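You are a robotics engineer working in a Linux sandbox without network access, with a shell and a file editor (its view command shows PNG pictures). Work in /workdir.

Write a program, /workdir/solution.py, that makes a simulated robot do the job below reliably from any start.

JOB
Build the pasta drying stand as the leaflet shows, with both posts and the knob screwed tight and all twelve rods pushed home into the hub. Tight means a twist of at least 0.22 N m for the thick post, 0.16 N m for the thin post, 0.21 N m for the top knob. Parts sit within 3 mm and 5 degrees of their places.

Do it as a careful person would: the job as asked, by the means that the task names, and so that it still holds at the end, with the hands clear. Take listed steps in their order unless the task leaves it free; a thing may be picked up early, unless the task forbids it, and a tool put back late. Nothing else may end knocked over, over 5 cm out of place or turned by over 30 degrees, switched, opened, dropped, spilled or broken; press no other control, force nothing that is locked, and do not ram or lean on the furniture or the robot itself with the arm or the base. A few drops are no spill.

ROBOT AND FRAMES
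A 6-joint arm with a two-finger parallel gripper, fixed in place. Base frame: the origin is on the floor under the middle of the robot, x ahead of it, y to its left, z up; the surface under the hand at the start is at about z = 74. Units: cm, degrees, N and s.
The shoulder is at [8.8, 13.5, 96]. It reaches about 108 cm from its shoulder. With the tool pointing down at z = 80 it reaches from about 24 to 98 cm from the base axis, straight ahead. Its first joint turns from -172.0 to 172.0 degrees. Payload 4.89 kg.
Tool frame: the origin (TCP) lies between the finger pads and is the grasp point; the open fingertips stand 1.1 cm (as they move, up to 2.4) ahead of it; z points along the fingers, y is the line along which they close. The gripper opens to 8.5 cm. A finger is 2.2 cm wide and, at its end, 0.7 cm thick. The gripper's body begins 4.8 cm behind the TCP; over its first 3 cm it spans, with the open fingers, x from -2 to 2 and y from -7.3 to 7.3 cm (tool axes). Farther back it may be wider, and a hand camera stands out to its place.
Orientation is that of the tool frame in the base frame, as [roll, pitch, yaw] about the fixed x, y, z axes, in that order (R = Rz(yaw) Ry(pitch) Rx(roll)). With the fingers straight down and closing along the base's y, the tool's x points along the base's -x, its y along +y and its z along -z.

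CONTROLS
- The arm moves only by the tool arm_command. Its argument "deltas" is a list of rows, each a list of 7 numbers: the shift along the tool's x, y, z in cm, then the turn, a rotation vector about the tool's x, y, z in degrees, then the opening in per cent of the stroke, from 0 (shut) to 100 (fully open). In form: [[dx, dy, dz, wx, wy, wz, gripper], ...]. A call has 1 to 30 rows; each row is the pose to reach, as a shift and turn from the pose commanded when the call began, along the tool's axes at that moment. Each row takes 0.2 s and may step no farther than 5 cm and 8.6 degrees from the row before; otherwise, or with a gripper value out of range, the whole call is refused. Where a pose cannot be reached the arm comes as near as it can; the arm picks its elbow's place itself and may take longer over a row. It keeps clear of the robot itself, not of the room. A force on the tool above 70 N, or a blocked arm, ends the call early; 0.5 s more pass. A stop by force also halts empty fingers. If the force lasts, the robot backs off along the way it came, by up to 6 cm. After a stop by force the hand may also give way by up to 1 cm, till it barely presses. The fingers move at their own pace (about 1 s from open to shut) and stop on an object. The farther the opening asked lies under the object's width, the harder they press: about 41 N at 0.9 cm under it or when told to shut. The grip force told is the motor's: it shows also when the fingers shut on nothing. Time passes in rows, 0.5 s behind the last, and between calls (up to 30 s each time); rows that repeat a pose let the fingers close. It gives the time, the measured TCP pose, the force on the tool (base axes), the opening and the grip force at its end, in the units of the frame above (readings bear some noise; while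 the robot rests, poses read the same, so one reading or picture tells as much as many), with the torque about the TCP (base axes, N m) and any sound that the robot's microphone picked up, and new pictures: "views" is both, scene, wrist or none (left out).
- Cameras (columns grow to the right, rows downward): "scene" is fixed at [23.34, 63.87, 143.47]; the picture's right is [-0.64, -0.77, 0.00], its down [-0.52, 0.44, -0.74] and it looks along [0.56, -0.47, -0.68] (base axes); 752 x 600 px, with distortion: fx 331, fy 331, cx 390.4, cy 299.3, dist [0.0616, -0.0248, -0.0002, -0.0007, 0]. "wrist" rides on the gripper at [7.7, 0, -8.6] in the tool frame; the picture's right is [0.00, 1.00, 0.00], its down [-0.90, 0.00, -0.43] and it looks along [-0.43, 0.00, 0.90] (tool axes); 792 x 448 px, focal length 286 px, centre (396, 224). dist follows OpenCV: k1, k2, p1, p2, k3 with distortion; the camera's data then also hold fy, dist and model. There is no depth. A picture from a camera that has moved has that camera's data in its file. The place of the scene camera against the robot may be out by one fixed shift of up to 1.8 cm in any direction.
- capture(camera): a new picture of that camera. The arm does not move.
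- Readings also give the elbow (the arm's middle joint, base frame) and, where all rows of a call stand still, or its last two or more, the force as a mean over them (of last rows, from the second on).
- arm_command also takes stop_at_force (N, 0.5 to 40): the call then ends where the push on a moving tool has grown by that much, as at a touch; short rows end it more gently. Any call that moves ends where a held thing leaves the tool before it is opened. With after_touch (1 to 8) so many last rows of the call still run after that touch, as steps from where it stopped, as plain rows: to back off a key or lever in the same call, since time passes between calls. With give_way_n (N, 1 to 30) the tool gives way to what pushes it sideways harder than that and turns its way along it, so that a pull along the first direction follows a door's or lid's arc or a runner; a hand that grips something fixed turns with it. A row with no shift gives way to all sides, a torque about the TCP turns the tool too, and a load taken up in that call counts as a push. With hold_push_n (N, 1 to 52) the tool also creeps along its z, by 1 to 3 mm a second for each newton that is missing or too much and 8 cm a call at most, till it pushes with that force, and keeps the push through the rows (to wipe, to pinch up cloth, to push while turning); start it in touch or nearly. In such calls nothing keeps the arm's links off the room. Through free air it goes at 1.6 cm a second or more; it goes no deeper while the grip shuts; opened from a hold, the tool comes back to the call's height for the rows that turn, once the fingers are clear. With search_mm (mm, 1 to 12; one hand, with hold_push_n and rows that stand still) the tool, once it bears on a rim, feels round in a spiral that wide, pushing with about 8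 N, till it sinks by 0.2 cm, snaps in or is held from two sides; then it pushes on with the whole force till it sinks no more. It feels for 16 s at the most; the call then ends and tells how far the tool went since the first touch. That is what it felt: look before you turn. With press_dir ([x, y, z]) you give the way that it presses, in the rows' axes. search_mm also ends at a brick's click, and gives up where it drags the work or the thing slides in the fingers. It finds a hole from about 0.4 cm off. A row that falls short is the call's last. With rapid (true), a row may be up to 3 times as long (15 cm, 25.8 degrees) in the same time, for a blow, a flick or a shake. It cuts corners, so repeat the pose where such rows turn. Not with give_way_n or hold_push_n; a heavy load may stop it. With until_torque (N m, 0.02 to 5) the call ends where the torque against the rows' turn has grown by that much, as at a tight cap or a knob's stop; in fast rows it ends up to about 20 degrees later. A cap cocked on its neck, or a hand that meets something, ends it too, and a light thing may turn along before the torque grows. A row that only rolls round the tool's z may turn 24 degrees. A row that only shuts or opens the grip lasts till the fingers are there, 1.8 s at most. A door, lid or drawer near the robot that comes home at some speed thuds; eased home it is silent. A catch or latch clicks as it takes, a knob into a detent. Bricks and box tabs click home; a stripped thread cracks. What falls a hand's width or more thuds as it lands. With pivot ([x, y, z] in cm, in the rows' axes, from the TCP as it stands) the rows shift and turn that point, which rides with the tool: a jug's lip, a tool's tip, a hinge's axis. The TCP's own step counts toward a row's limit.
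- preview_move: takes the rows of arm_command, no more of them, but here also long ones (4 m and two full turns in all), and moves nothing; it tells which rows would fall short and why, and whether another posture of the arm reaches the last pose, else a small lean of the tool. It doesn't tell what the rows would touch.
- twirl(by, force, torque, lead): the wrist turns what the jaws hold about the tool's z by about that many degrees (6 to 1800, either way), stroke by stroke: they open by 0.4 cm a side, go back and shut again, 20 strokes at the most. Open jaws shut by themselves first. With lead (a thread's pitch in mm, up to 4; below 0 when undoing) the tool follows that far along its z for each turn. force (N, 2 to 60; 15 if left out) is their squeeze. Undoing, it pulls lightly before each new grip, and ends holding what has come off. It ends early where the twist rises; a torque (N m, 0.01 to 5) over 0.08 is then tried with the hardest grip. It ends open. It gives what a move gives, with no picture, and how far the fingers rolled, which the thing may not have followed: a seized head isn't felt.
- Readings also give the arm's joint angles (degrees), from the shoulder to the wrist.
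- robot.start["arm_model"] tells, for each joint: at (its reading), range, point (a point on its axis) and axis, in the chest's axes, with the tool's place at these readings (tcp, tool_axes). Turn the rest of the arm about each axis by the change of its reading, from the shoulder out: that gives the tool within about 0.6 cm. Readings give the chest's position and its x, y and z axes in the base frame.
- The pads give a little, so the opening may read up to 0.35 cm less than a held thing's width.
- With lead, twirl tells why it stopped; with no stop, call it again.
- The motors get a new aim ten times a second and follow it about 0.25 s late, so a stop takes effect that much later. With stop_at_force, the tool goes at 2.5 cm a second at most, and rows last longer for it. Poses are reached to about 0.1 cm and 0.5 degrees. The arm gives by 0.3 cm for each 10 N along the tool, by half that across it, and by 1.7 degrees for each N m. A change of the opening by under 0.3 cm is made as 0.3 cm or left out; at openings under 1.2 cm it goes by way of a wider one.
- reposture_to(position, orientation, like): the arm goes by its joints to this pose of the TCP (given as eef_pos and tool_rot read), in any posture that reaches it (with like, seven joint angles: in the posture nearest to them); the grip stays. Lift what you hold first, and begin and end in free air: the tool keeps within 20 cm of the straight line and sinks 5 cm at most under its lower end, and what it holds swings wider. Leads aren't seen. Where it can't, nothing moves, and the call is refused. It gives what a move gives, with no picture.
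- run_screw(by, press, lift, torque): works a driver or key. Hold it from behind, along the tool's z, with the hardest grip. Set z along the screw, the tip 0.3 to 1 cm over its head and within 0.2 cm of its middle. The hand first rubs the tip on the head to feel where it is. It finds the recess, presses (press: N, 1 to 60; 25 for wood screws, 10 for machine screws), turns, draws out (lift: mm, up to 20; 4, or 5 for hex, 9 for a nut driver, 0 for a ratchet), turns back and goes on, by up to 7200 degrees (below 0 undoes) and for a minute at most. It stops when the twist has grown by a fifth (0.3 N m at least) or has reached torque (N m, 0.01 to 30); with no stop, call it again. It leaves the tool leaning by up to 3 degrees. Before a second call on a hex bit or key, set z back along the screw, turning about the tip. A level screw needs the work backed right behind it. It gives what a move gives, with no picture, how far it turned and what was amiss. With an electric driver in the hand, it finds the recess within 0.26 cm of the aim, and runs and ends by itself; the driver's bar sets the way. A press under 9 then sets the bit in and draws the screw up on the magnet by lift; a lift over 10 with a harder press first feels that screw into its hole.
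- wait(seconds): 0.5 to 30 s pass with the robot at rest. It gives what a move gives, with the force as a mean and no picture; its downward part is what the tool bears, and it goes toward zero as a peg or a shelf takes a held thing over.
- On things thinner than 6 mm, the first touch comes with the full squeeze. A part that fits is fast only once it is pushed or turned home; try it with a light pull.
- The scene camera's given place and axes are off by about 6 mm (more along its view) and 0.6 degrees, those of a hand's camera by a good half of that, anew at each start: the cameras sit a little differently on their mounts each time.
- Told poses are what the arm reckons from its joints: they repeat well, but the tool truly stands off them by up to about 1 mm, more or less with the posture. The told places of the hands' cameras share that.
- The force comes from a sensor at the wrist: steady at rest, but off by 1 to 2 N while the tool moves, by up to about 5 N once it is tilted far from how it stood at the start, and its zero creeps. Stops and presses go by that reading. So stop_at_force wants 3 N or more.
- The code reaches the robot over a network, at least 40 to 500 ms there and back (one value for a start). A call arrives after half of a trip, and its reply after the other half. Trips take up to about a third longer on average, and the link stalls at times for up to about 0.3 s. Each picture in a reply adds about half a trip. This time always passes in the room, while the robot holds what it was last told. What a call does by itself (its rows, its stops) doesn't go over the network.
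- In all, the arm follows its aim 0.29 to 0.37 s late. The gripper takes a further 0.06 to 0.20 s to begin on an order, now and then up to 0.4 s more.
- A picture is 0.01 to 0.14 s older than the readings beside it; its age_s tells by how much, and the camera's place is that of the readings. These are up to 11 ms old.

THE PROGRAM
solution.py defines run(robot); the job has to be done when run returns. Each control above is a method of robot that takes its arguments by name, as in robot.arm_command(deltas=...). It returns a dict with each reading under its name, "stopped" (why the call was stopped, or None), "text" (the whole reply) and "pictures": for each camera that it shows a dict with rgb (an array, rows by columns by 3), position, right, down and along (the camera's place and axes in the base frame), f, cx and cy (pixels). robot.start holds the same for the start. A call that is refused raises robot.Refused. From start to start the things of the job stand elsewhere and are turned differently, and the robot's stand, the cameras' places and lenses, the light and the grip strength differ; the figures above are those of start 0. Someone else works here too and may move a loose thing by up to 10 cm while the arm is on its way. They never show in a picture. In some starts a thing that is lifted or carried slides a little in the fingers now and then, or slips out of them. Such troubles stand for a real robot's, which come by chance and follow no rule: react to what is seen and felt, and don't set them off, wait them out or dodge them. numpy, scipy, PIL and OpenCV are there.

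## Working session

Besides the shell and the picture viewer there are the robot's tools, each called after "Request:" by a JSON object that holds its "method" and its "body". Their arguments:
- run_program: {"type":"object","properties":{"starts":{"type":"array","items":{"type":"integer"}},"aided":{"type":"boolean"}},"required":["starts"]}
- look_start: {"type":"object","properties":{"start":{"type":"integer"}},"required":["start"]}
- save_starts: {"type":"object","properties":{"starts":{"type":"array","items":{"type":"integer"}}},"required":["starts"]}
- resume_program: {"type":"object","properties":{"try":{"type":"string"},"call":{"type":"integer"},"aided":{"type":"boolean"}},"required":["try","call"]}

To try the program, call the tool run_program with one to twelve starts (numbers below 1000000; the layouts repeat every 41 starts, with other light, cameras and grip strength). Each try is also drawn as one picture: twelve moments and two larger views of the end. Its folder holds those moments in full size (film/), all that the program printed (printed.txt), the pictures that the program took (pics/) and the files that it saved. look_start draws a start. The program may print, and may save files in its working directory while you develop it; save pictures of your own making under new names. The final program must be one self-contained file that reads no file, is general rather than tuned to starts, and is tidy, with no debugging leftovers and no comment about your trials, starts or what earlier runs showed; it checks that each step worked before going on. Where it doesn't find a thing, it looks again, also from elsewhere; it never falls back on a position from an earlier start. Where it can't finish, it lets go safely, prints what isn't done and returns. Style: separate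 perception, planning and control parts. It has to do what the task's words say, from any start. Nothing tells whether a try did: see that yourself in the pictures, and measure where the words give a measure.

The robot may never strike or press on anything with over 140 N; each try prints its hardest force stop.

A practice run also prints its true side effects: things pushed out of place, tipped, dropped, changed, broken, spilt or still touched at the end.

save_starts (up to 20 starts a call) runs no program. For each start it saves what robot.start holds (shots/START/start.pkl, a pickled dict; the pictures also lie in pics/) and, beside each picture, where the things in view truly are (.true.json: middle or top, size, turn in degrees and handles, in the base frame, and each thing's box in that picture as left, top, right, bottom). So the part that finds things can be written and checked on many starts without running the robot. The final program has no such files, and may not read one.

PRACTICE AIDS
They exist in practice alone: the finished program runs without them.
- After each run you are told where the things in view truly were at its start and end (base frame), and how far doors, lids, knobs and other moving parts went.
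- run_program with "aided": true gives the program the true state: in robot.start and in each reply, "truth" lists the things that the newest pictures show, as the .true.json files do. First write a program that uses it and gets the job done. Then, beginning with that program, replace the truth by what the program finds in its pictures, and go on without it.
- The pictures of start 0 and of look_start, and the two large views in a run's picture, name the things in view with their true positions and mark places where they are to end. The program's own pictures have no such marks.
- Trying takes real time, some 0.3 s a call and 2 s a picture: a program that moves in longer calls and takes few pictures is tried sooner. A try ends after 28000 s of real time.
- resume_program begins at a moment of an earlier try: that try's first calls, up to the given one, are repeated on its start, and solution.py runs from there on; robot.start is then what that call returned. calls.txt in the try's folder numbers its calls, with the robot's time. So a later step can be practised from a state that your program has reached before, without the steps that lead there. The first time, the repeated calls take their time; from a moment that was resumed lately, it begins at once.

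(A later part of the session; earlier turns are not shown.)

```bash
cd /workdir && cat src/50_job.py
```

```text
# =============================================================================
# Job
# =============================================================================

ATTEMPTS = 6
ROD_NUDGES = ((0, 0), (0, 0.15), (0, -0.15), (0.2, 0), (-0.2, 0))     # sideways and up


class Stuck(Exception):
    """The job cannot be finished."""


class Scene:
    """What is known of the table and the things on it."""

    def __init__(self):
        self.fixed = [Solid(upright(BASE_AXIS + Z * 50), np.array([13, 13, 50]), True)]
        self.rests = []
        self.table = None
        self.loose = []
        self.foot = None
        self.built = [FOOT]
        self.tight = set()
        self.phase = None      # the azimuth of the hub's first hole
        self.filled = set()

    def set_table(self, table):
        self.table = table
        deep, wide = np.array(TABLE_SIZE) / 2
        self.fixed.append(box(table, (deep, deep + 50), (-wide - 100, wide + 100), (-TABLE, 150)))

    def add(self, thing):
        self.loose.append(thing)
        if thing.part is ROD and abs(thing.centre[2] - TABLE - REST_HEIGHT) < 0.15:
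            cradle = upright(thing.centre, azimuth(thing.axis))
            self.rests.append(box(cradle, (-5.6, 5.6), (-2.7, 2.7), (-REST_HEIGHT, 0.1)))

    def forget(self, thing):
        self.loose = [other for other in self.loose if other is not thing]

    def take_off(self, part):
        self.built.remove(part)
        self.tight.discard(part)

    def all(self, part):
        return [thing for thing in self.loose if thing.part is part]

    def mounted(self, part):
        return Thing(part, flat(self.foot) + Z * level(part), Z)

    def rod_in(self, hole):
        out = heading(self.phase + hole * 360 / RODS)
        return Thing(ROD, self.mounted(HUB).at(HOLE_HEIGHT) + out * HOLE_BOTTOM, out)

    def stand(self):
        if self.foot is None:
            return []
        stack = [self.mounted(part).slid(0 if part in self.tight else part.thread) for part in self.built]
        return stack + [self.rod_in(hole) for hole in self.filled]

    def above(self, part):
        """The solids of the stand that come after a part."""
        return solids_of(self.stand()[STACK.index(part) + 1:])

    def solids(self, but=None, rests=True):
        things = [thing for thing in self.loose if thing is not but] + self.stand()
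        return self.fixed + self.rests * rests + solids_of(things)

    def screens(self):
        """The tall things that can hide a part."""
        return self.fixed + self.above(DISH)

    def area(self, near=None, reach=80.0, rests=True):
        """Points on the table top, all over it or near a place, with or without those under the rod rests."""
        points = grid(self.table.p if near is None else near, reach, 0.5)
        points = points[np.all(abs(self.table.local(points)[:, :2]) < np.array(TABLE_SIZE) / 2 + 1, axis=1)]
        for rest in [] if rests else self.rests:
            points = points[rest.distance(points) > 0.1]
        return points

    def missing(self):
        """What is left to do, in words."""
        steps = [f"{part.name} not on" for part in STACK if part not in self.built]
        steps += [f"{part.name} not tight" for part in self.built if part.twist and part not in self.tight]
        return steps + [f"{RODS - len(self.filled)} rods not home"] * (len(self.filled) < RODS)


@dataclass
class Load:
    """A part in the hand, in the tool frame, as it was taken up and as it is now."""
    grasp: Grasp
    taken: Thing
    seemed: Thing        # how the camera alone placed it then
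    now: Thing


class Builder:
    def __init__(self, robot):
        self.camera = Camera()
        self.arm = Arm(robot, self.camera)
        self.scene = Scene()
        self.load = None
        self.hole = None     # the hole that is being filled

    def target(self, part):
        return self.scene.rod_in(self.hole) if part is ROD else self.scene.mounted(part)

    # ---- getting about ------------------------------------------------------

    def go(self, goal, opening=None):
        """Takes the hand, and what it holds, to a pose by a free way. The fingers narrow first and widen last."""
        arm, scene = self.arm, self.scene
        held = self.load and self.load.now
        top = [box(scene.table, (-100, 100), (-100, 100), (-10, 0))] if scene.table else []
        corners = route(arm.aim, goal, arm.width, scene.solids() + top, held)
        if corners is None:
            raise Mishap("there is no free way")
        arm.opening = min(arm.opening, opening or STROKE)
        arm.travel(corners, 3.5 if held else 4.5)
        if norm(arm.pose.p - goal.p) > 1.5:
            raise Mishap("the arm fell short")
        if opening and opening > arm.opening:
            arm.grip(opening)

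    def draw_back(self):
        """Takes the open fingers straight off whatever is between them."""
        out = way_out(self.arm.aim, self.arm.width, self.scene.solids())
        if out:
            self.arm.travel([out], 2)

    def past_load(self, view):
        """The same picture, but known to be partly hidden by the held part."""
        view = copy(view)
        view.hand = view.hand + (self.load.now.moved(view.tool).solids() if self.load else [])
        return view

    def look_from(self, poses, most):
        """Pictures from some of the poses, skipping those that can't be reached."""
        views = []
        for pose in poses:
            try:
                self.go(pose, None if self.load else STROKE)
            except Mishap:
                if self.load:
                    self.check_grip()
                continue
            views.append(self.past_load(self.arm.look()))
            if len(views) == most:
                break
        return views

    def look_over(self, place, sides, radius):
        """Pictures from high up, at some angles to either side of a place's bearing."""
        return self.look_from([overview(azimuth(place - BASE_AXIS) + side, radius) for side in sides], len(sides))

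    def look_at(self, target, distance, most, leans=(0, 15, 30), apart=70):
        """Pictures of a place from different sides."""
        poses = []
        for pose in viewpoints(target, distance, leans, self.scene.solids(), STROKE, self.load and self.load.now):
            if all(angle(flat(pose.R[:, 0]), flat(other.R[:, 0])) > apart for other in poses):
                poses.append(pose)
        return self.look_from(poses, most)

    def look_closely(self, target, distance, most, **options):
        views = self.look_at(target, distance, most, **options) or self.look_at(target, distance + 12, most)
        if not views:
            raise Mishap("no viewpoint can be reached")
        return views

    # ---- finding things -----------------------------------------------------

    def survey(self):
        """Finds the table, the leaflet, the foot and the loose parts."""
        arm, scene = self.arm, self.scene
        start = arm.aim.p
        arm.travel([Pose(flat(start) + Z * max(start[2], TABLE + 40), arm.aim.R)])
        views = self.look_over(start, (0,), 55)
        self.camera.tint = views[0].table[1:]
        views += self.look_over(start, (25, -30), 55)
        middle = find_table(views, start).p
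        views += self.look_over(middle, (-15,), 55)
        scene.set_table(find_table(views, middle))
        views += self.look_over(scene.table.p, (-37, -14, 11, 33), 78)
        leaflet = find_leaflet(views, scene.area()[::4])
        if leaflet is None:
            views += self.look_over(scene.table.p, (40, 20, 0, -20, -40), 42)
            leaflet = find_leaflet(views, scene.area()[::2])
        if leaflet is None:
            raise Stuck("the leaflet was not found")
        scene.fixed += leaflet_solids(leaflet)
        views += self.locate_foot(views)
        for part in (ROD, *STACK[1:]):
            for thing in find_parts(views, part, scene.area(rests=False), scene.fixed, RODS if part is ROD else 1):
                scene.add(thing)

    def locate_foot(self, views):
        """Measures the foot, and the camera's mount by it, from close by. Gives those pictures."""
        scene = self.scene
        for _ in range(3):
            for foot in candidates(views, FOOT, scene.area()[::3], FOOT.length / 2, False, scene.fixed, 2):
                close = self.look_closely(foot.at(FOOT.length), 30, 3)
                for some in (close, close + views):
                    foot, = calibrate(self.camera, some, [foot], scene.fixed)
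                if fit(close, foot, ON_TABLE, scene.fixed, reach=0.4)[1] > 0.5:
                    scene.foot = foot.base
                    return close
                self.camera.error = np.zeros(6)
            views = self.look_over(scene.table.p, (35, 10, -15, -40), 62)
        raise Stuck("the marble foot was not found")

    def seek(self, part, near=None):
        """Looks for a part that isn't where it was, first near a place, then all over the table."""
        scene = self.scene
        rounds = [(lambda: self.look_at(flat(near) + Z * TABLE, 38, 3), near, 25)] * (near is not None)
        rounds += [(lambda: self.look_over(scene.table.p, (50, 20, -10, -40), 50), None, 80),
                   (lambda: self.look_over(scene.table.p, (-37, -14, 11, 33), 78), None, 80),
                   (lambda: self.look_at(scene.foot, 32, 4, leans=(35, 20)), scene.foot, 30)]
        views, known = [], scene.all(part)
        for look, middle, reach in rounds:
            views += look()
            for fallen in (False, True) if views else ():
                area = scene.area(middle, reach, rests=fallen or part is ROD)
                for thing in find_parts(views, part, area, scene.screens(), len(known) + 1, fallen):
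                    if all(other.solids()[0].distance(thing.centre) > 0.4 for other in known):
                        scene.add(thing)
                        return thing
        raise Stuck(f"the {part.name} was not found")

    def stand_in_place(self, view):
        """Whether a picture agrees with where the stand is taken to be."""
        scene = self.scene
        base = scene.mounted(DISH if DISH in scene.built else FOOT)
        screens = scene.fixed + scene.above(base.part)
        if len(find_edges(view, base, 0.1, screens).points) < 25:
            return True
        seen, support = fit([view], base, ON_TABLE, screens)
        return support > 0.35 and seen.apart(base) < 0.6

    def locate_stand(self):
        """Finds the stand again, in case it was moved."""
        scene = self.scene
        base = scene.mounted(DISH if DISH in scene.built else FOOT)
        views = self.look_closely(base.centre, 42, 3)
        seen, support = fit(views, base, ON_TABLE, scene.fixed + scene.above(base.part))
        if support < 0.4 or seen.apart(base) > 0.6:
            guesses = candidates(views, base.part, scene.area(base.base, 15), base.centre[2] - TABLE, False, most=3)
            seen, support = max((fit(views, guess, ON_TABLE) for guess in guesses or [base]), key=lambda f: f[1])
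        if support < 0.4:
            raise Mishap("the stand is out of sight")
        if seen.apart(base) > 0.3:
            scene.foot = flat(seen.base) + Z * TABLE

    def measure_holes(self):
        scene = self.scene
        views = self.look_closely(scene.mounted(HUB).centre, 22, 2, leans=(30, 40), apart=30)
        hub, support = fit(views, scene.mounted(HUB), ON_TABLE, scene.above(HUB), reach=0.5)
        scene.phase = hole_phase(views, hub, scene.above(HUB))
        if scene.phase is None or support < 0.4:
            self.locate_stand()
            raise Mishap("the hub's holes cannot be made out")
        scene.foot = flat(hub.base) + Z * TABLE

    def inspect(self, place):
        """Looks for a part at its place in the stand. Gives it as it is seen, or None."""
        views = self.look_closely(place.centre, 18 + 1.5 * place.part.radius, 2, leans=(25, 35, 10), apart=30)
        seen, support = fit_mounted(views, place, self.scene.screens() if place.part is ROD else ())
        return seen if support > 0.45 else None

    def resight(self, thing, view):
        """Measures a loose thing anew. Gives None, and forgets it, if it has gone."""
        scene = self.scene
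        seen, support = fit([view], thing, ON_TABLE, scene.screens())
        scene.forget(thing)
        if support < 0.55:
            return None
        if seen.lying and seen.part.stud:
            seen = right_way_round([view], seen)
        scene.loose.append(seen)
        return seen

    # ---- taking and holding -------------------------------------------------

    def plan(self, thing):
        scene = self.scene
        return plan_transfer(thing, self.target(thing.part), scene.solids(thing, thing.part is not ROD),
                             scene.solids(thing))

    def pick(self, thing, lift=Z * 2.5):
        """Takes a thing in such a way that it can be set at its place."""
        arm, scene, part = self.arm, self.scene, thing.part
        for _ in range(ATTEMPTS):
            grasp = self.plan(thing)
            if grasp is None:
                raise Stuck(f"the {part.name} is out of reach")
            self.go(backed_off(grasp.pose, STANDOFF), grasp.opening)
            seen = self.resight(thing, arm.look())
            if seen and seen.apart(thing) < 0.8:
                break
            thing = seen or self.seek(part, thing.centre)
        else:
            raise Mishap(f"the {part.name} does not stay put")
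        grasp = grasp.carried_to(seen if seen.axis @ grasp.thing.axis > 0 else seen.reversed())
        arm.travel([backed_off(grasp.pose, STANDOFF - 2)])
        arm.feel([(backed_off(grasp.pose, 1), 0.5), (grasp.pose, 0.25)], 5)
        there, support = fit([arm.look()], grasp.thing, ON_TABLE, scene.screens(), reach=0.5)
        scene.forget(seen)
        if norm(arm.pose.p - grasp.pose.p) > 0.4 or support < 0.4 or there.apart(grasp.thing) > 0.6:
            arm.travel([backed_off(grasp.pose, STANDOFF)])
            self.seek(part, thing.centre)
            raise Mishap(f"the {part.name} is not between the fingers")
        arm.grip(0)
        view = arm.look()
        seemed = fit_held(view, grasp.thing.moved(view.tool.inverse()))[0]
        taken = fit([view], there, ON_TABLE, scene.screens(), reach=0.4)[0].moved(view.tool.inverse())
        taken = seemed if part is DISH else taken
        self.load = Load(grasp, taken, seemed, taken)
        self.check_grip()
        arm.travel([arm.aim.shifted(lift)], 1.5)

    def holds(self):
        return -0.45 < self.arm.width - self.load.grasp.width < 0.4 and self.arm.width > 0.2

    def check_grip(self):
        if not self.holds():
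            raise Mishap(f"the {self.load.now.part.name} is not in the hand")

    def check_load(self, view):
        """Measures how the held part has slid in the fingers. Gives how far since the last look."""
        load, last = self.load, self.load.now
        self.check_grip()
        seems, support = refit_held(view, load.seemed)
        if support < 0.4:
            self.put_back()
            raise Mishap(f"the {last.part.name} cannot be made out in the hand")
        load.now = Thing(seems.part, load.taken.base + seems.base - load.seemed.base,
                         unit(load.taken.axis + seems.axis - load.seemed.axis))
        return load.now.apart(last)

    def bringing(self, target):
        """The tool pose, turned as little as may be, that has the held part at a target."""
        held, turns = self.load.now, self.arm.aim.R
        R = swing(turns @ held.axis, target.axis) @ turns
        return Pose(target.base - R @ held.base, R)

    def present(self):
        """Brings the held part just before its place and gives the picture from there."""
        arm, load, located = self.arm, self.load, False
        for _ in range(ATTEMPTS):
            self.check_grip()
            target = self.target(load.now.part)
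            placing = plan_placing(load.now, arm.roll, load.grasp.opening, target, self.scene.solids())
            if placing is None:
                self.put_back()
                raise Mishap(f"the {target.part.name} cannot reach its place as it is held")
            self.go(placing[1].shifted(lead_of(target)))
            view = arm.look()
            if self.check_load(view) > 0.6:
                continue
            if located or self.stand_in_place(self.past_load(view)):
                return view
            self.locate_stand()
            located = True
        raise Mishap(f"the {target.part.name} keeps sliding in the fingers")

    def release(self, back=LET_GO):
        arm = self.arm
        arm.grip(self.load.grasp.opening)
        self.load = None
        arm.travel([backed_off(arm.aim, back)], 2)

    def put_back(self):
        """Sets the held part down where it was taken from."""
        arm, grasp, held = self.arm, self.load.grasp, self.load.now
        R = swing(grasp.pose.R @ held.axis, grasp.thing.axis) @ grasp.pose.R
        pose = Pose(grasp.thing.base - R @ held.base, R)
        self.go(pose.shifted(Z * 3))
        arm.feel([(pose.shifted(Z * 0.5), 0.4), (pose.shifted(-Z * 0.2), 0.15)], 4)
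        self.release(STANDOFF)
        self.scene.loose.append(grasp.thing)

    # ---- the stack ----------------------------------------------------------

    def mount(self, part):
        """Sets a part on the stand, screws it tight if it has a thread, and checks how it sits."""
        scene = self.scene
        if part not in scene.built:
            self.put_on(part)
        if part.twist and part not in scene.tight:
            self.screw(part)
        seen = self.inspect(scene.mounted(part))
        if seen is None:
            scene.take_off(part)
            raise Mishap(f"the {part.name} is not on the stand")
        if seen.base[2] > level(part) + 0.35:
            scene.tight.discard(part)
            raise Mishap(f"the {part.name} sits too high")

    def put_on(self, part):
        """Takes a part and lowers it over the stud on top of the stand."""
        arm, scene = self.arm, self.scene
        if not self.load:
            self.pick((scene.all(part) or [self.seek(part)])[0])
        self.present()
        seated, stud = self.bringing(scene.mounted(part)), stud_end(part) - level(part)

        def height():
            self.check_grip()
            return arm.pose.p[2] - seated.p[2]

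        arm.travel([seated.shifted(Z * (stud + HOVER - 0.5))], 1)
        arm.feel([(seated.shifted(Z * (stud - 0.5)), 0.2)], 4)
        if height() > stud - 0.4:
            arm.search(-Z, 6)
        if height() > stud - 0.4:
            arm.travel([arm.aim.shifted(Z * 2)], 1)
            raise Mishap(f"the {part.name} did not find the stud")
        for _ in range(4):
            down = Pose(flat(arm.aim.p) + Z * (seated.p[2] + part.thread), seated.R)
            legs = [(down.shifted(Z * 0.5), 0.4)] * int(height() > part.thread + 0.7)
            arm.feel(legs + [(down.shifted(-Z * 0.7), 0.15)], 4)
            if height() < part.thread + 0.3:
                break
        self.release()
        scene.built.append(part)

    def screw(self, part):
        """Runs a threaded part down stroke by stroke and tightens it."""
        arm, scene, width = self.arm, self.scene, 2 * part.radius
        place = scene.mounted(part).at(part.length + {THICK: 0.2, THIN: 2.1, KNOB: -0.6}[part])
        lowest = place[2] - 0.6
        start = Pose(place, rolled(place, -Z, np.array(-160.0)))
        before = way_out(start, width + 1.4, scene.solids())
        if before is None:
            raise Stuck(f"the {part.name} cannot be reached from above")
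        self.go(before, width + 1.4)
        arm.feel([(start, 0.5)], 5)
        for _ in range(14):
            unloaded = arm.force
            arm.grip(width - 0.35)
            if abs(arm.width - width) > 0.5:
                scene.take_off(part)
                raise Mishap(f"the {part.name} is not on its stud")
            arm.give_way(unloaded)
            place = arm.aim.p
            resists = arm.spin(160 - arm.roll, 0.6 * part.twist)
            if not resists:
                arm.give_way(unloaded)
                place = flat(arm.aim.p) + Z * max(arm.aim.p[2], lowest)
            arm.grip(width + 1.0)
            if resists:
                arm.roll_to(-70, place)
                if self.tighten(part):
                    scene.tight.add(part)
                    self.draw_back()
                    return
            arm.roll_to(-160, place)
        raise Stuck(f"the {part.name} does not get tight")

    def tighten(self, part):
        """Turns on with a harder and harder grip, whose slip limits the twist. Tells whether it is tight."""
        arm, width = self.arm, 2 * part.radius
        unloaded, zero = arm.force, arm.twist
        for squeeze in (0.6, 0.85, 1.3, 1.3):
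            arm.grip(width - squeeze)
            twists = []
            for _ in range(4):
                arm.give_way(unloaded)
                twists.append(arm.wrench(6) - zero)
            twist = sorted(twists)[-2]
            if not 0.3 < twist / part.twist < 1.35:
                break
        arm.grip(width + 1.4)
        return twist > 1.1 * part.twist

    # ---- the rods -----------------------------------------------------------

    def fill(self, count):
        """Sets rods in till so many are home."""
        while len(self.scene.filled) < count:
            if not self.load:
                self.pick(self.choose_rod())
            self.insert_rod()

    def choose_rod(self):
        """Gives the rod nearest the stand, for the hole next in the row that leaves the others most room."""
        scene = self.scene
        rods = sorted(scene.all(ROD) or [self.seek(ROD)], key=lambda rod: norm(rod.centre - scene.foot))
        holes = {(hole + side) % RODS for hole in scene.filled for side in (1, -1)} - scene.filled or range(RODS)

        def crowding(hole):
            return sum(np.exp(-norm(flat(scene.rod_in(hole).at(ROD.length) - rod.centre)) / 5) for rod in rods)

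        for rod, self.hole in product(rods, sorted(holes, key=crowding)):
            if self.plan(rod):
                return rod
        raise Stuck("no rod can be brought to the next hole")

    def line_up(self):
        """Brings the held rod before its hole. Gives the tool pose at which it will be home."""
        for _ in range(3):
            view, target = self.present(), self.target(ROD)
            left = np.cross(Z, target.axis)
            aside = hole_offset(view, target.at(HOLE_DEPTH), target.axis)
            if aside is None:
                return self.bringing(target)
            if abs(aside) < 0.4:
                tip = fit_held(view, self.load.now, IN_PINCH)[0].base - self.load.now.base
                return self.bringing(target).shifted(left * (aside - left @ view.tool.R @ tip))
            self.scene.phase += np.degrees(aside / HUB.radius)
        raise Mishap("the hole is not where it should be")

    def insert_rod(self):
        home, out = self.line_up(), self.target(ROD).axis
        for sideways, up in ROD_NUDGES:
            line = home.shifted(np.cross(Z, out) * sideways + Z * up)
            self.arm.travel([line.shifted(out * (HOLE_DEPTH + 0.3))], 1)
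            if self.push_home(line, out):
                self.release()
                self.scene.filled.add(self.hole)
                return
            self.arm.ease(out, HOLE_DEPTH + 0.6 - (self.arm.pose.p - home.p) @ out, 0.15, 8)
        self.arm.travel([home.shifted(out * (HOLE_DEPTH + HOVER))], 1)
        raise Mishap("the rod did not go into its hole")

    def push_home(self, home, out):
        """Pushes the held rod into the hub from just before its hole. Tells whether it bears on the bottom."""
        arm, unloaded = self.arm, self.arm.force

        def short():
            self.check_grip()
            return (arm.pose.p - home.p) @ out

        arm.ease(-out, short() - HOLE_DEPTH + 1.1, 0.05, 6)
        for _ in range(3):
            if short() > HOLE_DEPTH - 0.5:
                break
            arm.ease(-out, short() + 0.3, 0.06, 4)
            if short() < 0.5 and arm.bear(-out, unloaded, 3) and short() < 0.35:
                return True
        return False

    def check_rods(self):
        """Looks at the rods from above and sets in anew any that is not home."""
        scene = self.scene
        for _ in range(4):
            self.fill(RODS)
            views = self.look_closely(scene.mounted(HUB).centre, 30, 3)
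            for self.hole in range(RODS):
                place = self.target(ROD)
                rod, support = fit_mounted(views, place, solids_of(scene.stand()[:len(STACK)]))
                if support < 0.45:
                    scene.filled.remove(self.hole)
                elif (rod.at(ROD.length) - place.at(ROD.length)) @ place.axis > 0.18:
                    scene.filled.remove(self.hole)
                    scene.loose.append(rod)
                    self.pick(rod, lead_of(place))
                    break
            if len(scene.filled) == RODS:
                return
        raise Stuck("a rod does not stay home")

    # ---- the whole ----------------------------------------------------------

    def persist(self, step, *arguments):
        """Runs a step, and again after a mishap."""
        for attempt in range(ATTEMPTS):
            try:
                if attempt:
                    self.recover()
                return step(*arguments)
            except Mishap as mishap:
                print(f"Trying again: {mishap}.")
        raise Stuck("a step failed again and again")

    def let_go(self):
        """Opens the fingers, unless they are open, and draws them back."""
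        arm, load, self.load = self.arm, self.load, None
        if load or arm.opening < arm.width - 0.1:
            arm.grip(max(arm.width + 1.4, load.grasp.opening if load else 0))
        self.draw_back()

    def recover(self):
        """Frees the hand if it holds nothing, and finds a part that it has lost."""
        scene, load, where = self.scene, self.load, self.arm.pose.p
        if load and self.holds():
            return
        self.let_go()
        if load:
            part = load.now.part
            if norm(where - self.target(part).centre) > 14 or not self.inspect(self.target(part)):
                self.seek(part, where)
            elif part is ROD:
                scene.filled.add(self.hole)
            else:
                scene.built.append(part)

    def build(self):
        self.survey()
        for part in STACK[1:]:
            self.persist(self.mount, part)
        self.persist(self.measure_holes)
        for count in range(1, RODS + 1):
            self.persist(self.fill, count)
        self.persist(self.check_rods)

    def withdraw(self):
        """Lets go of whatever is held, on the table if it can, and clears the work."""
        arm = self.arm
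        try:
            if self.load and self.holds():
                self.put_back()
            self.let_go()
            self.go(overview(azimuth(arm.aim.p - BASE_AXIS), 48), STROKE)
        except (Mishap, arm.robot.Refused) as trouble:
            print(f"The hand could not be cleared: {trouble}.")


def run(robot):
    builder = Builder(robot)
    try:
        builder.build()
    except (Stuck, Mishap, robot.Refused) as trouble:
        print(f"Not finished, as {trouble}: {', '.join(builder.scene.missing())}.")
    builder.withdraw()
```

Request:
{"method": "run_program", "body": {"starts": [11,12,13,14,15,16,17,18,19,21,22,32]}}

```text
start 11: the program ran to its end; ended at 112 s after 45 calls; force stops 0; side effects: none; picture: runs/030_start11/film.png
truly, at the start (base frame, cm): marble foot middle [53.6, -43.2, 76.2], turned -115.0 degrees; flour dish middle [100.4, -34.7, 75.2], turned 68.0 degrees; rod hub middle [34.1, -78.0, 75.8], turned -90.0 degrees; brass collar middle [67.0, -24.3, 74.5], turned -57.0 degrees; drying rod middle [86.6, -3.8, 76.1], turned -27.0 degrees; drying rod middle [85.1, -6.7, 76.1], turned -27.0 degrees; drying rod middle [83.7, -9.5, 76.1], turned -27.0 degrees; drying rod middle [82.2, -12.4, 76.1], turned -27.0 degrees; drying rod middle [80.8, -15.3, 76.1], turned -27.0 degrees; drying rod middle [79.3, -18.1, 76.1], turned -27.0 degrees; drying rod middle [33.6, -49.8, 76.1], turned -56.0 degrees; drying rod middle [31.0, -51.6, 76.1], turned -56.0 degrees; drying rod middle [28.3, -53.4, 76.1], turned -56.0 degrees; drying rod middle [25.7, -55.2, 76.1], turned -56.0 degrees; drying rod middle [23.0, -57.0, 76.1], turned -56.0 degrees; drying rod middle [20.4, -58.8, 76.1], turned -56.0 degrees
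truly, at the end (base frame, cm): marble foot middle [53.6, -43.2, 76.2], turned -115.0 degrees; flour dish middle [53.6, -43.3, 77.4], turned 46.0 degrees; rod hub middle [34.1, -78.0, 75.8], turned -90.0 degrees; brass collar middle [67.0, -24.3, 74.5], turned -57.0 degrees; drying rod middle [86.6, -3.8, 76.1], turned -27.0 degrees; drying rod middle [85.1, -6.7, 76.1], turned -27.0 degrees; drying rod middle [83.7, -9.5, 76.1], turned -27.0 degrees; drying rod middle [82.2, -12.4, 76.1], turned -27.0 degrees; drying rod middle [80.8, -15.3, 76.1], turned -27.0 degrees; drying rod middle [79.3, -18.1, 76.1], turned -27.0 degrees; drying rod middle [33.6, -49.8, 76.1], turned -56.0 degrees; drying rod middle [31.0, -51.6, 76.1], turned -56.0 degrees; drying rod middle [28.3, -53.4, 76.1], turned -56.0 degrees; drying rod middle [25.7, -55.2, 76.1], turned -56.0 degrees; drying rod middle [23.0, -57.0, 76.1], turned -56.0 degrees; drying rod middle [20.4, -58.8, 76.1], turned -56.0 degrees
Not finished, as the thick post is out of reach: thick post not on, thin post not on, rod hub not on, brass collar not on, top knob not on, 12 rods not home.

start 12: the program ran to its end; ended at 1126 s after 478 calls; force stops 0; side effects: none; picture: runs/030_start12/film.png
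truly, at the start (base frame, cm): marble foot middle [71.6, -35.4, 76.2], turned -147.0 degrees; flour dish middle [104.8, -20.8, 75.2], turned -54.0 degrees; rod hub middle [56.5, -76.8, 75.8], turned -19.0 degrees; brass collar middle [87.1, -21.7, 74.5], turned 127.0 degrees; drying rod middle [88.1, 2.2, 76.1], turned -37.0 degrees; drying rod middle [86.1, -0.4, 76.1], turned -37.0 degrees; drying rod middle [84.2, -3.0, 76.1], turned -37.0 degrees; drying rod middle [82.3, -5.5, 76.1], turned -37.0 degrees; drying rod middle [80.4, -8.1, 76.1], turned -37.0 degrees; drying rod middle [78.5, -10.7, 76.1], turned -37.0 degrees; drying rod middle [53.7, -44.5, 76.1], turned -78.0 degrees; drying rod middle [50.6, -45.2, 76.1], turned -78.0 degrees; drying rod middle [47.5, -45.8, 76.1], turned -78.0 degrees; drying rod middle [44.3, -46.4, 76.1], turned -78.0 degrees; drying rod middle [41.2, -47.1, 76.1], turned -78.0 degrees; drying rod middle [38.0, -47.7, 76.1], turned -78.0 degrees
truly, at the end (base frame, cm): marble foot middle [71.6, -35.3, 76.2], turned -147.0 degrees; flour dish middle [71.6, -35.4, 77.4], turned -68.0 degrees; rod hub middle [71.7, -35.4, 95.9], turned 2.0 degrees; brass collar middle [71.7, -35.3, 98.2], turned 109.0 degrees; drying rod middle [76.4, -26.5, 95.1], turned -118.0 degrees; drying rod middle [71.3, -25.3, 95.1], turned -88.0 degrees; drying rod middle [62.7, -30.7, 95.1], turned -28.0 degrees; drying rod middle [63.1, -40.8, 95.0], turned 32.0 degrees; drying rod middle [66.9, -44.3, 95.1], turned 62.0 degrees; drying rod middle [72.0, -45.5, 95.0], turned 92.0 degrees; drying rod middle [80.7, -40.1, 95.1], turned 152.0 degrees; drying rod middle [77.1, -44.0, 95.1], turned 122.0 degrees; drying rod middle [81.8, -35.0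, 95.1], turned -177.0 degrees; drying rod middle [80.3, -30.0, 95.1], turned -148.0 degrees; drying rod middle [61.6, -35.8, 95.0], turned 2.0 degrees; drying rod middle [66.3, -26.8, 95.1], turned -58.0 degrees

start 13: the program ran to its end; ended at 114 s after 45 calls; force stops 0; side effects: none; picture: runs/030_start13/film.png
truly, at the start (base frame, cm): marble foot middle [55.6, -23.2, 76.2], turned 151.0 degrees; flour dish middle [81.2, -38.9, 75.2], turned 43.0 degrees; rod hub middle [23.8, -74.6, 75.8], turned -35.0 degrees; brass collar middle [53.4, -43.9, 74.5], turned -156.0 degrees; drying rod middle [86.8, -4.3, 76.1], turned -69.0 degrees; drying rod middle [83.8, -5.4, 76.1], turned -69.0 degrees; drying rod middle [80.8, -6.6, 76.1], turned -69.0 degrees; drying rod middle [77.8, -7.7, 76.1], turned -69.0 degrees; drying rod middle [74.8, -8.8, 76.1], turned -69.0 degrees; drying rod middle [71.8, -10.0, 76.1], turned -69.0 degrees; drying rod middle [42.0, -48.6, 76.1], turned -38.0 degrees; drying rod middle [40.1, -51.1, 76.1], turned -38.0 degrees; drying rod middle [38.1, -53.6, 76.1], turned -38.0 degrees; drying rod middle [36.1, -56.1, 76.1], turned -38.0 degrees; drying rod middle [34.1, -58.6, 76.1], turned -38.0 degrees; drying rod middle [32.1, -61.1, 76.1], turned -38.0 degrees
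truly, at the end (base frame, cm): marble foot middle [55.6, -23.2, 76.2], turned 151.0 degrees; flour dish middle [55.6, -23.2, 77.4], turned 44.0 degrees; rod hub middle [23.8, -74.6, 75.8], turned -35.0 degrees; brass collar middle [53.4, -43.9, 74.5], turned -156.0 degrees; drying rod middle [86.8, -4.3, 76.1], turned -69.0 degrees; drying rod middle [83.8, -5.4, 76.1], turned -69.0 degrees; drying rod middle [80.8, -6.6, 76.1], turned -69.0 degrees; drying rod middle [77.8, -7.7, 76.1], turned -69.0 degrees; drying rod middle [74.8, -8.8, 76.1], turned -69.0 degrees; drying rod middle [71.8, -10.0, 76.1], turned -69.0 degrees; drying rod middle [42.0, -48.6, 76.1], turned -38.0 degrees; drying rod middle [40.1, -51.1, 76.1], turned -38.0 degrees; drying rod middle [38.1, -53.6, 76.1], turned -38.0 degrees; drying rod middle [36.1, -56.1, 76.1], turned -38.0 degrees; drying rod middle [34.1, -58.6, 76.1], turned -38.0 degrees; drying rod middle [32.1, -61.1, 76.1], turned -38.0 degrees
Not finished, as the thick post is out of reach: thick post not on, thin post not on, rod hub not on, brass collar not on, top knob not on, 12 rods not home.

start 14: the program ran to its end; ended at 1234 s after 493 calls; force stops 0; side effects: none; picture: runs/030_start14/film.png
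truly, at the start (base frame, cm): marble foot middle [69.0, -24.5, 76.2], turned -36.0 degrees; flour dish middle [99.0, -15.0, 75.2], turned -147.0 degrees; rod hub middle [53.4, -65.9, 75.8], turned 155.0 degrees; brass collar middle [63.8, -5.9, 74.5], turned -61.0 degrees; drying rod middle [86.0, 17.5, 76.1], turned -54.0 degrees; drying rod middle [83.4, 15.7, 76.1], turned -54.0 degrees; drying rod middle [80.8, 13.8, 76.1], turned -54.0 degrees; drying rod middle [78.2, 11.9, 76.1], turned -54.0 degrees; drying rod middle [75.6, 10.0, 76.1], turned -54.0 degrees; drying rod middle [73.0, 8.1, 76.1], turned -54.0 degrees; drying rod middle [45.4, -21.8, 76.1], turned -52.0 degrees; drying rod middle [42.9, -23.8, 76.1], turned -52.0 degrees; drying rod middle [40.4, -25.8, 76.1], turned -52.0 degrees; drying rod middle [37.9, -27.7, 76.1], turned -52.0 degrees; drying rod middle [35.3, -29.7, 76.1], turned -52.0 degrees; drying rod middle [32.8, -31.7, 76.1], turned -52.0 degrees
truly, at the end (base frame, cm): marble foot middle [69.1, -24.5, 76.2], turned -36.0 degrees; flour dish middle [69.1, -24.5, 77.4], turned -169.0 degrees; rod hub middle [69.1, -24.6, 95.9], turned 176.0 degrees; brass collar middle [69.0, -24.5, 98.2], turned -85.0 degrees; drying rod middle [74.8, -16.2, 95.1], turned -125.0 degrees; drying rod middle [69.9, -14.5, 95.1], turned -95.0 degrees; drying rod middle [64.8, -15.4, 95.1], turned -65.0 degrees; drying rod middle [60.8, -18.9, 95.1], turned -35.0 degrees; drying rod middle [60.0, -28.9, 95.1], turned 25.0 degrees; drying rod middle [63.4, -32.9, 95.1], turned 55.0 degrees; drying rod middle [77.4, -30.4, 95.1], turned 145.0 degrees; drying rod middle [73.4, -33.7, 95.1], turned 115.0 degrees; drying rod middle [79.2, -25.4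, 95.1], turned 175.0 degrees; drying rod middle [68.3, -34.7, 95.1], turned 85.0 degrees; drying rod middle [78.2, -20.2, 95.1], turned -154.0 degrees; drying rod middle [59.0, -23.8, 95.1], turned -4.0 degrees

start 15: the program ran to its end; ended at 1658 s after 711 calls; force stops 0; side effects: none; picture: runs/030_start15/film.png
truly, at the start (base frame, cm): marble foot middle [53.0, -8.6, 76.2], turned 58.0 degrees; flour dish middle [80.7, -12.1, 75.2], turned -122.0 degrees; rod hub middle [41.9, -65.3, 75.8], turned -35.0 degrees; brass collar middle [45.1, -25.6, 74.5], turned 133.0 degrees; drying rod middle [75.8, 19.4, 76.1], turned -40.0 degrees; drying rod middle [73.8, 16.9, 76.1], turned -40.0 degrees; drying rod middle [71.7, 14.5, 76.1], turned -40.0 degrees; drying rod middle [69.7, 12.0, 76.1], turned -40.0 degrees; drying rod middle [67.6, 9.6, 76.1], turned -40.0 degrees; drying rod middle [65.6, 7.1, 76.1], turned -40.0 degrees; drying rod middle [31.7, -26.0, 76.1], turned -46.0 degrees; drying rod middle [29.4, -28.3, 76.1], turned -46.0 degrees; drying rod middle [27.1, -30.5, 76.1], turned -46.0 degrees; drying rod middle [24.8, -32.7, 76.1], turned -46.0 degrees; drying rod middle [22.5, -35.0, 76.1], turned -46.0 degrees; drying rod middle [20.2, -37.2, 76.1], turned -46.0 degrees
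truly, at the end (base frame, cm): marble foot middle [52.9, -8.5, 76.2], turned 57.0 degrees; flour dish middle [52.9, -8.5, 77.4], turned -134.0 degrees; rod hub middle [52.9, -8.5, 95.9], turned 7.0 degrees; brass collar middle [52.8, -8.6, 98.2], turned 157.0 degrees; drying rod middle [75.9, 19.4, 76.1], turned -40.0 degrees; drying rod middle [73.8, 17.0, 76.1], turned -40.0 degrees; drying rod middle [71.8, 14.5, 76.1], turned -40.0 degrees; drying rod middle [62.2, -12.5, 95.1], turned 157.0 degrees; drying rod middle [54.1, -18.6, 95.1], turned 97.0 degrees; drying rod middle [58.9, -16.7, 95.1], turned 127.0 degrees; drying rod middle [32.2, -26.4, 76.1], turned -46.0 degrees; drying rod middle [29.4, -28.3, 76.1], turned -46.0 degrees; drying rod middle [27.1, -30.5, 76.1], turned -46.0 degrees; drying rod middle [24.8, -32.7, 76.1], turned -46.0 degrees; drying rod middle [22.5, -35.0, 76.1], turned -46.0 degrees; drying rod middle [20.2, -37.2, 76.1], turned -46.0 degrees
Trying again: the rod did not go into its hole.
Trying again: the rod did not go into its hole.
Trying again: the rod did not go into its hole.
Trying again: the drying rod keeps sliding in the fingers.
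Trying again: the rod did not go into its hole.
Trying again: the drying rod keeps sliding in the fingers.
Not finished, as a step failed again and again: 9 rods not home.

start 16: the program ran to its end; ended at 609 s after 286 calls; force stops 0; side effects: none; picture: runs/030_start16/film.png
truly, at the start (base frame, cm): marble foot middle [68.3, -34.0, 76.2], turned 45.0 degrees; flour dish middle [101.3, -10.7, 75.2], turned -140.0 degrees; rod hub middle [48.6, -71.2, 75.8], turned -120.0 degrees; brass collar middle [71.9, -19.3, 74.5], turned 160.0 degrees; drying rod middle [87.7, 10.3, 76.1], turned -50.0 degrees; drying rod middle [85.3, 8.3, 76.1], turned -50.0 degrees; drying rod middle [82.8, 6.2, 76.1], turned -50.0 degrees; drying rod middle [80.4, 4.1, 76.1], turned -50.0 degrees; drying rod middle [78.0, 2.1, 76.1], turned -50.0 degrees; drying rod middle [75.5, 0.0, 76.1], turned -50.0 degrees; drying rod middle [43.9, -40.7, 76.1], turned -60.0 degrees; drying rod middle [41.2, -42.3, 76.1], turned -60.0 degrees; drying rod middle [38.4, -43.9, 76.1], turned -60.0 degrees; drying rod middle [35.6, -45.6, 76.1], turned -60.0 degrees; drying rod middle [32.9, -47.2, 76.1], turned -60.0 degrees; drying rod middle [30.1, -48.8, 76.1], turned -60.0 degrees
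truly, at the end (base frame, cm): marble foot middle [68.3, -34.0, 76.2], turned 45.0 degrees; flour dish middle [68.2, -34.1, 77.4], turned -169.0 degrees; rod hub middle [68.3, -34.0, 95.9], turned -90.0 degrees; brass collar middle [68.2, -34.1, 98.2], turned 147.0 degrees; drying rod middle [87.7, 10.3, 76.1], turned -50.0 degrees; drying rod middle [85.3, 8.3, 76.1], turned -50.0 degrees; drying rod middle [82.8, 6.2, 76.1], turned -50.0 degrees; drying rod middle [80.4, 4.1, 76.1], turned -50.0 degrees; drying rod middle [78.0, 2.1, 76.1], turned -50.0 degrees; drying rod middle [75.5, 0.0, 76.1], turned -50.0 degrees; drying rod middle [43.9, -40.7, 76.1], turned -60.0 degrees; drying rod middle [41.2, -42.3, 76.1], turned -60.0 degrees; drying rod middle [38.4, -43.9, 76.1], turned -60.0 degrees; drying rod middle [35.6, -45.6, 76.1], turned -60.0 degrees; drying rod middle [32.9, -47.2, 76.1], turned -60.0 degrees; drying rod middle [30.1, -48.8, 76.1], turned -60.0 degrees
Trying again: a move was stopped: stopped in row 9: the held thing left the tool; the commanded pose is now the measured one.
Not finished, as the top knob does not get tight: top knob not tight, 12 rods not home.

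start 17: the program ran to its end; ended at 431 s after 215 calls; force stops 0; side effects: none; picture: runs/030_start17/film.png
truly, at the start (base frame, cm): marble foot middle [64.7, -20.7, 76.2], turned -152.0 degrees; flour dish middle [84.9, -6.7, 75.2], turned -141.0 degrees; rod hub middle [55.0, -53.3, 75.8], turned 135.0 degrees; brass collar middle [68.6, -0.1, 74.5], turned -39.0 degrees; drying rod middle [78.7, 23.7, 76.1], turned -38.0 degrees; drying rod middle [76.7, 21.2, 76.1], turned -38.0 degrees; drying rod middle [74.7, 18.7, 76.1], turned -38.0 degrees; drying rod middle [72.8, 16.2, 76.1], turned -38.0 degrees; drying rod middle [70.8, 13.7, 76.1], turned -38.0 degrees; drying rod middle [68.8, 11.1, 76.1], turned -38.0 degrees; drying rod middle [32.1, -25.1, 76.1], turned -19.0 degrees; drying rod middle [31.1, -28.1, 76.1], turned -19.0 degrees; drying rod middle [30.1, -31.1, 76.1], turned -19.0 degrees; drying rod middle [29.0, -34.2, 76.1], turned -19.0 degrees; drying rod middle [28.0, -37.2, 76.1], turned -19.0 degrees; drying rod middle [27.0, -40.2, 76.1], turned -19.0 degrees
truly, at the end (base frame, cm): marble foot middle [64.7, -20.6, 76.2], turned -152.0 degrees; flour dish middle [64.8, -20.6, 77.4], turned -161.0 degrees; rod hub middle [64.6, -20.6, 95.9], turned 173.0 degrees; brass collar middle [64.8, -20.6, 98.2], turned -58.0 degrees; drying rod middle [78.7, 23.7, 76.1], turned -38.0 degrees; drying rod middle [76.7, 21.2, 76.1], turned -38.0 degrees; drying rod middle [74.7, 18.7, 76.1], turned -38.0 degrees; drying rod middle [72.8, 16.2, 76.1], turned -38.0 degrees; drying rod middle [70.8, 13.7, 76.1], turned -38.0 degrees; drying rod middle [68.8, 11.1, 76.1], turned -38.0 degrees; drying rod middle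 [32.1, -25.1, 76.1], turned -19.0 degrees; drying rod middle [31.1, -28.1, 76.1], turned -19.0 degrees; drying rod middle [30.1, -31.1, 76.1], turned -19.0 degrees; drying rod middle [29.0, -34.2, 76.1], turned -19.0 degrees; drying rod middle [28.0, -37.2, 76.1], turned -19.0 degrees; drying rod middle [27.0, -40.2, 76.1], turned -19.0 degrees
Trying again: the rod hub is not between the fingers.
Not finished, as the top knob is out of reach: top knob not on, 12 rods not home.

start 18: the program ran to its end; ended at 1008 s after 456 calls; force stops 0; side effects: none; picture: runs/030_start18/film.png
truly, at the start (base frame, cm): marble foot middle [65.9, -38.8, 76.2], turned -27.0 degrees; flour dish middle [91.0, -20.6, 75.2], turned -138.0 degrees; rod hub middle [53.3, -75.2, 75.8], turned 131.0 degrees; brass collar middle [72.2, -22.0, 74.5], turned -46.0 degrees; drying rod middle [80.3, 1.1, 76.1], turned -40.0 degrees; drying rod middle [78.2, -1.3, 76.1], turned -40.0 degrees; drying rod middle [76.1, -3.8, 76.1], turned -40.0 degrees; drying rod middle [74.1, -6.2, 76.1], turned -40.0 degrees; drying rod middle [72.0, -8.7, 76.1], turned -40.0 degrees; drying rod middle [70.0, -11.1, 76.1], turned -40.0 degrees; drying rod middle [40.4, -37.0, 76.1], turned -54.0 degrees; drying rod middle [37.9, -38.9, 76.1], turned -54.0 degrees; drying rod middle [35.3, -40.8, 76.1], turned -54.0 degrees; drying rod middle [32.7, -42.7, 76.1], turned -54.0 degrees; drying rod middle [30.1, -44.5, 76.1], turned -54.0 degrees; drying rod middle [27.5, -46.4, 76.1], turned -54.0 degrees
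truly, at the end (base frame, cm): marble foot middle [65.9, -38.8, 76.2], turned -27.0 degrees; flour dish middle [65.9, -38.9, 77.4], turned -159.0 degrees; rod hub middle [65.9, -38.9, 95.9], turned 152.0 degrees; brass collar middle [65.9, -38.8, 98.2], turned -60.0 degrees; drying rod middle [70.6, -30.0, 95.1], turned -118.0 degrees; drying rod middle [65.5, -28.8, 95.1], turned -88.0 degrees; drying rod middle [57.0, -34.1, 95.1], turned -28.0 degrees; drying rod middle [57.3, -44.3, 95.1], turned 32.0 degrees; drying rod middle [61.1, -47.8, 95.1], turned 62.0 degrees; drying rod middle [66.3, -49.0, 95.1], turned 92.0 degrees; drying rod middle [71.3, -47.5, 95.1], turned 122.0 degrees; drying rod middle [74.8, -43.7, 95.1], turned 152.0 degrees; drying rod middle [76.0, -38.5, 95.1], turned -178.0 degrees; drying rod middle [74.5, -33.5, 95.1], turned -148.0 degrees; drying rod middle [55.8, -39.2, 95.1], turned 2.0 degrees; drying rod middle [60.6, -30.3, 95.1], turned -58.0 degrees

start 19: the program ran to its end; ended at 108 s after 45 calls; force stops 0; side effects: none; picture: runs/030_start19/film.png
truly, at the start (base frame, cm): marble foot middle [57.2, -25.8, 76.2], turned 47.0 degrees; flour dish middle [91.7, -18.6, 75.2], turned -124.0 degrees; rod hub middle [43.9, -70.0, 75.8], turned -113.0 degrees; brass collar middle [79.5, -43.9, 74.5], turned -91.0 degrees; drying rod middle [75.9, 4.6, 76.1], turned -27.0 degrees; drying rod middle [74.5, 1.8, 76.1], turned -27.0 degrees; drying rod middle [73.0, -1.1, 76.1], turned -27.0 degrees; drying rod middle [71.5, -3.9, 76.1], turned -27.0 degrees; drying rod middle [70.0, -6.8, 76.1], turned -27.0 degrees; drying rod middle [68.6, -9.6, 76.1], turned -27.0 degrees; drying rod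 middle [34.4, -41.9, 76.1], turned -32.0 degrees; drying rod middle [32.7, -44.6, 76.1], turned -32.0 degrees; drying rod middle [31.0, -47.3, 76.1], turned -32.0 degrees; drying rod middle [29.3, -50.1, 76.1], turned -32.0 degrees; drying rod middle [27.6, -52.8, 76.1], turned -32.0 degrees; drying rod middle [25.9, -55.5, 76.1], turned -32.0 degrees
truly, at the end (base frame, cm): marble foot middle [57.2, -25.8, 76.2], turned 47.0 degrees; flour dish middle [57.3, -25.8, 77.4], turned -134.0 degrees; rod hub middle [43.9, -70.0, 75.8], turned -113.0 degrees; brass collar middle [79.5, -43.9, 74.5], turned -91.0 degrees; drying rod middle [75.9, 4.6, 76.1], turned -27.0 degrees; drying rod middle [74.5, 1.8, 76.1], turned -27.0 degrees; drying rod middle [73.0, -1.1, 76.1], turned -27.0 degrees; drying rod middle [71.5, -3.9, 76.1], turned -27.0 degrees; drying rod middle [70.0, -6.8, 76.1], turned -27.0 degrees; drying rod middle [68.6, -9.6, 76.1], turned -27.0 degrees; drying rod middle [34.4, -41.9, 76.1], turned -32.0 degrees; drying rod middle [32.7, -44.6, 76.1], turned -32.0 degrees; drying rod middle [31.0, -47.3, 76.1], turned -32.0 degrees; drying rod middle [29.3, -50.1, 76.1], turned -32.0 degrees; drying rod middle [27.6, -52.8, 76.1], turned -32.0 degrees; drying rod middle [25.9, -55.5, 76.1], turned -32.0 degrees
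Not finished, as the thick post is out of reach: thick post not on, thin post not on, rod hub not on, brass collar not on, top knob not on, 12 rods not home.

start 21: the program ran to its end; ended at 1144 s after 470 calls; force stops 0; side effects: none; picture: runs/030_start21/film.png
truly, at the start (base frame, cm): marble foot middle [46.5, -15.4, 76.2], turned -110.0 degrees; flour dish middle [79.4, -16.1, 75.2], turned -147.0 degrees; rod hub middle [48.5, -61.5, 75.8], turned 80.0 degrees; brass collar middle [92.3, -10.4, 74.5], turned 56.0 degrees; drying rod middle [75.6, 12.5, 76.1], turned -32.0 degrees; drying rod middle [73.9, 9.8, 76.1], turned -32.0 degrees; drying rod middle [72.2, 7.1, 76.1], turned -32.0 degrees; drying rod middle [70.5, 4.4, 76.1], turned -32.0 degrees; drying rod middle [68.8, 1.7, 76.1], turned -32.0 degrees; drying rod middle [67.1, -1.0, 76.1], turned -32.0 degrees; drying rod middle [33.0, -32.3, 76.1], turned -31.0 degrees; drying rod middle [31.4, -35.1, 76.1], turned -31.0 degrees; drying rod middle [29.7, -37.8, 76.1], turned -31.0 degrees; drying rod middle [28.1, -40.6, 76.1], turned -31.0 degrees; drying rod middle [26.4, -43.3, 76.1], turned -31.0 degrees; drying rod middle [24.8, -46.1, 76.1], turned -31.0 degrees
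truly, at the end (base frame, cm): marble foot middle [46.5, -15.4, 76.2], turned -110.0 degrees; flour dish middle [46.5, -15.4, 77.4], turned -160.0 degrees; rod hub middle [46.5, -15.4, 95.9], turned 106.0 degrees; brass collar middle [46.5, -15.4, 98.2], turned 25.0 degrees; drying rod middle [53.6, -8.1, 95.1], turned -134.0 degrees; drying rod middle [56.4, -17.9, 95.1], turned 166.0 degrees; drying rod middle [49.4, -25.1, 95.1], turned 106.0 degrees; drying rod middle [44.1, -25.3, 95.1], turned 76.0 degrees; drying rod middle [48.9, -5.6, 95.1], turned -104.0 degrees; drying rod middle [36.7, -13.0, 95.1], turned -14.0 degrees; drying rod middle [39.2, -8.4, 95.1], turned -44.0 degrees; drying rod middle [43.7, -5.7, 95.1], turned -74.0 degrees; drying rod middle [36.8, -18.3, 95.1], turned 16.0 degrees; drying rod middle [39.5, -22.7, 95.1], turned 46.0 degrees; drying rod middle [53.7, -22.5, 95.1], turned 135.0 degrees; drying rod middle [56.3, -12.6, 95.1], turned 16.0 degrees
Trying again: the flour dish is not between the fingers.

start 22: the program ran to its end; ended at 114 s after 45 calls; force stops 0; side effects: none; picture: runs/030_start22/film.png
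truly, at the start (base frame, cm): marble foot middle [72.7, -25.9, 76.2], turned 38.0 degrees; flour dish middle [99.6, -10.5, 75.2], turned -108.0 degrees; rod hub middle [47.6, -64.6, 75.8], turned 43.0 degrees; brass collar middle [88.5, -33.8, 74.5], turned -17.0 degrees; drying rod middle [86.5, 6.4, 76.1], turned -49.0 degrees; drying rod middle [84.1, 4.3, 76.1], turned -49.0 degrees; drying rod middle [81.7, 2.2, 76.1], turned -49.0 degrees; drying rod middle [79.2, 0.1, 76.1], turned -49.0 degrees; drying rod middle [76.8, -2.0, 76.1], turned -49.0 degrees; drying rod middle [74.4, -4.1, 76.1], turned -49.0 degrees; drying rod middle [43.6, -37.1, 76.1], turned -35.0 degrees; drying rod middle [41.7, -39.7, 76.1], turned -35.0 degrees; drying rod middle [39.9, -42.3, 76.1], turned -35.0 degrees; drying rod middle [38.0, -44.9, 76.1], turned -35.0 degrees; drying rod middle [36.2, -47.5, 76.1], turned -35.0 degrees; drying rod middle [34.3, -50.1, 76.1], turned -35.0 degrees
truly, at the end (base frame, cm): marble foot middle [72.7, -25.9, 76.2], turned 38.0 degrees; flour dish middle [72.7, -25.9, 77.4], turned -129.0 degrees; rod hub middle [47.6, -64.6, 75.8], turned 43.0 degrees; brass collar middle [88.5, -33.8, 74.5], turned -17.0 degrees; drying rod middle [86.5, 6.4, 76.1], turned -49.0 degrees; drying rod middle [84.1, 4.3, 76.1], turned -49.0 degrees; drying rod middle [81.7, 2.2, 76.1], turned -49.0 degrees; drying rod middle [79.2, 0.1, 76.1], turned -49.0 degrees; drying rod middle [76.8, -2.0, 76.1], turned -49.0 degrees; drying rod middle [74.4, -4.1, 76.1], turned -49.0 degrees; drying rod middle [43.6, -37.1, 76.1], turned -35.0 degrees; drying rod middle [41.7, -39.7, 76.1], turned -35.0 degrees; drying rod middle [39.9, -42.3, 76.1], turned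 -35.0 degrees; drying rod middle [38.0, -44.9, 76.1], turned -35.0 degrees; drying rod middle [36.2, -47.5, 76.1], turned -35.0 degrees; drying rod middle [34.3, -50.1, 76.1], turned -35.0 degrees
Not finished, as the thick post is out of reach: thick post not on, thin post not on, rod hub not on, brass collar not on, top knob not on, 12 rods not home.

start 32: the program ran to its end; ended at 1133 s after 491 calls; force stops 0; side effects: none; picture: runs/030_start32/film.png
truly, at the start (base frame, cm): marble foot middle [84.3, -36.6, 76.2], turned -115.0 degrees; flour dish middle [104.9, -23.4, 75.2], turned 39.0 degrees; rod hub middle [75.1, -56.1, 75.8], turned 47.0 degrees; brass collar middle [74.7, -4.3, 74.5], turned 114.0 degrees; drying rod middle [96.1, 2.0, 76.1], turned -38.0 degrees; drying rod middle [94.1, -0.5, 76.1], turned -38.0 degrees; drying rod middle [92.1, -3.0, 76.1], turned -38.0 degrees; drying rod middle [90.1, -5.6, 76.1], turned -38.0 degrees; drying rod middle [88.1, -8.1, 76.1], turned -38.0 degrees; drying rod middle [86.1, -10.6, 76.1], turned -38.0 degrees; drying rod middle [59.7, -43.6, 76.1], turned -40.0 degrees; drying rod middle [57.6, -46.1, 76.1], turned -40.0 degrees; drying rod middle [55.5, -48.5, 76.1], turned -40.0 degrees; drying rod middle [53.5, -50.9, 76.1], turned -40.0 degrees; drying rod middle [51.4, -53.4, 76.1], turned -40.0 degrees; drying rod middle [49.3, -55.8, 76.1], turned -40.0 degrees
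truly, at the end (base frame, cm): marble foot middle [84.2, -36.7, 76.2], turned -116.0 degrees; flour dish middle [84.1, -36.7, 77.4], turned 24.0 degrees; rod hub middle [84.2, -36.7, 95.9], turned 51.0 degrees; brass collar middle [84.2, -36.7, 98.2], turned 84.0 degrees; drying rod middle [85.9, -26.8, 95.1], turned 80.0 degrees; drying rod middle [76.4, -30.4, 95.1], turned -39.0 degrees; drying rod middle [74.8, -40.4, 95.1], turned 21.0 degrees; drying rod middle [77.9, -44.6, 95.0], turned 51.0 degrees; drying rod middle [82.7, -46.7, 95.1], turned 81.0 degrees; drying rod middle [87.9, -46.2, 95.1], turned 111.0 degrees; drying rod middle [92.3, -42.9, 95.0], turned 143.0 degrees; drying rod middle [94.2, -38.4, 95.1], turned 170.0 degrees; drying rod middle [93.7, -33.1, 95.1], turned -159.0 degrees; drying rod middle [90.7, -28.9, 95.1], turned -130.0 degrees; drying rod middle [74.3, -35.1, 95.1], turned -10.0 degrees; drying rod middle [80.7, -27.3, 95.1], turned -70.0 degrees
```

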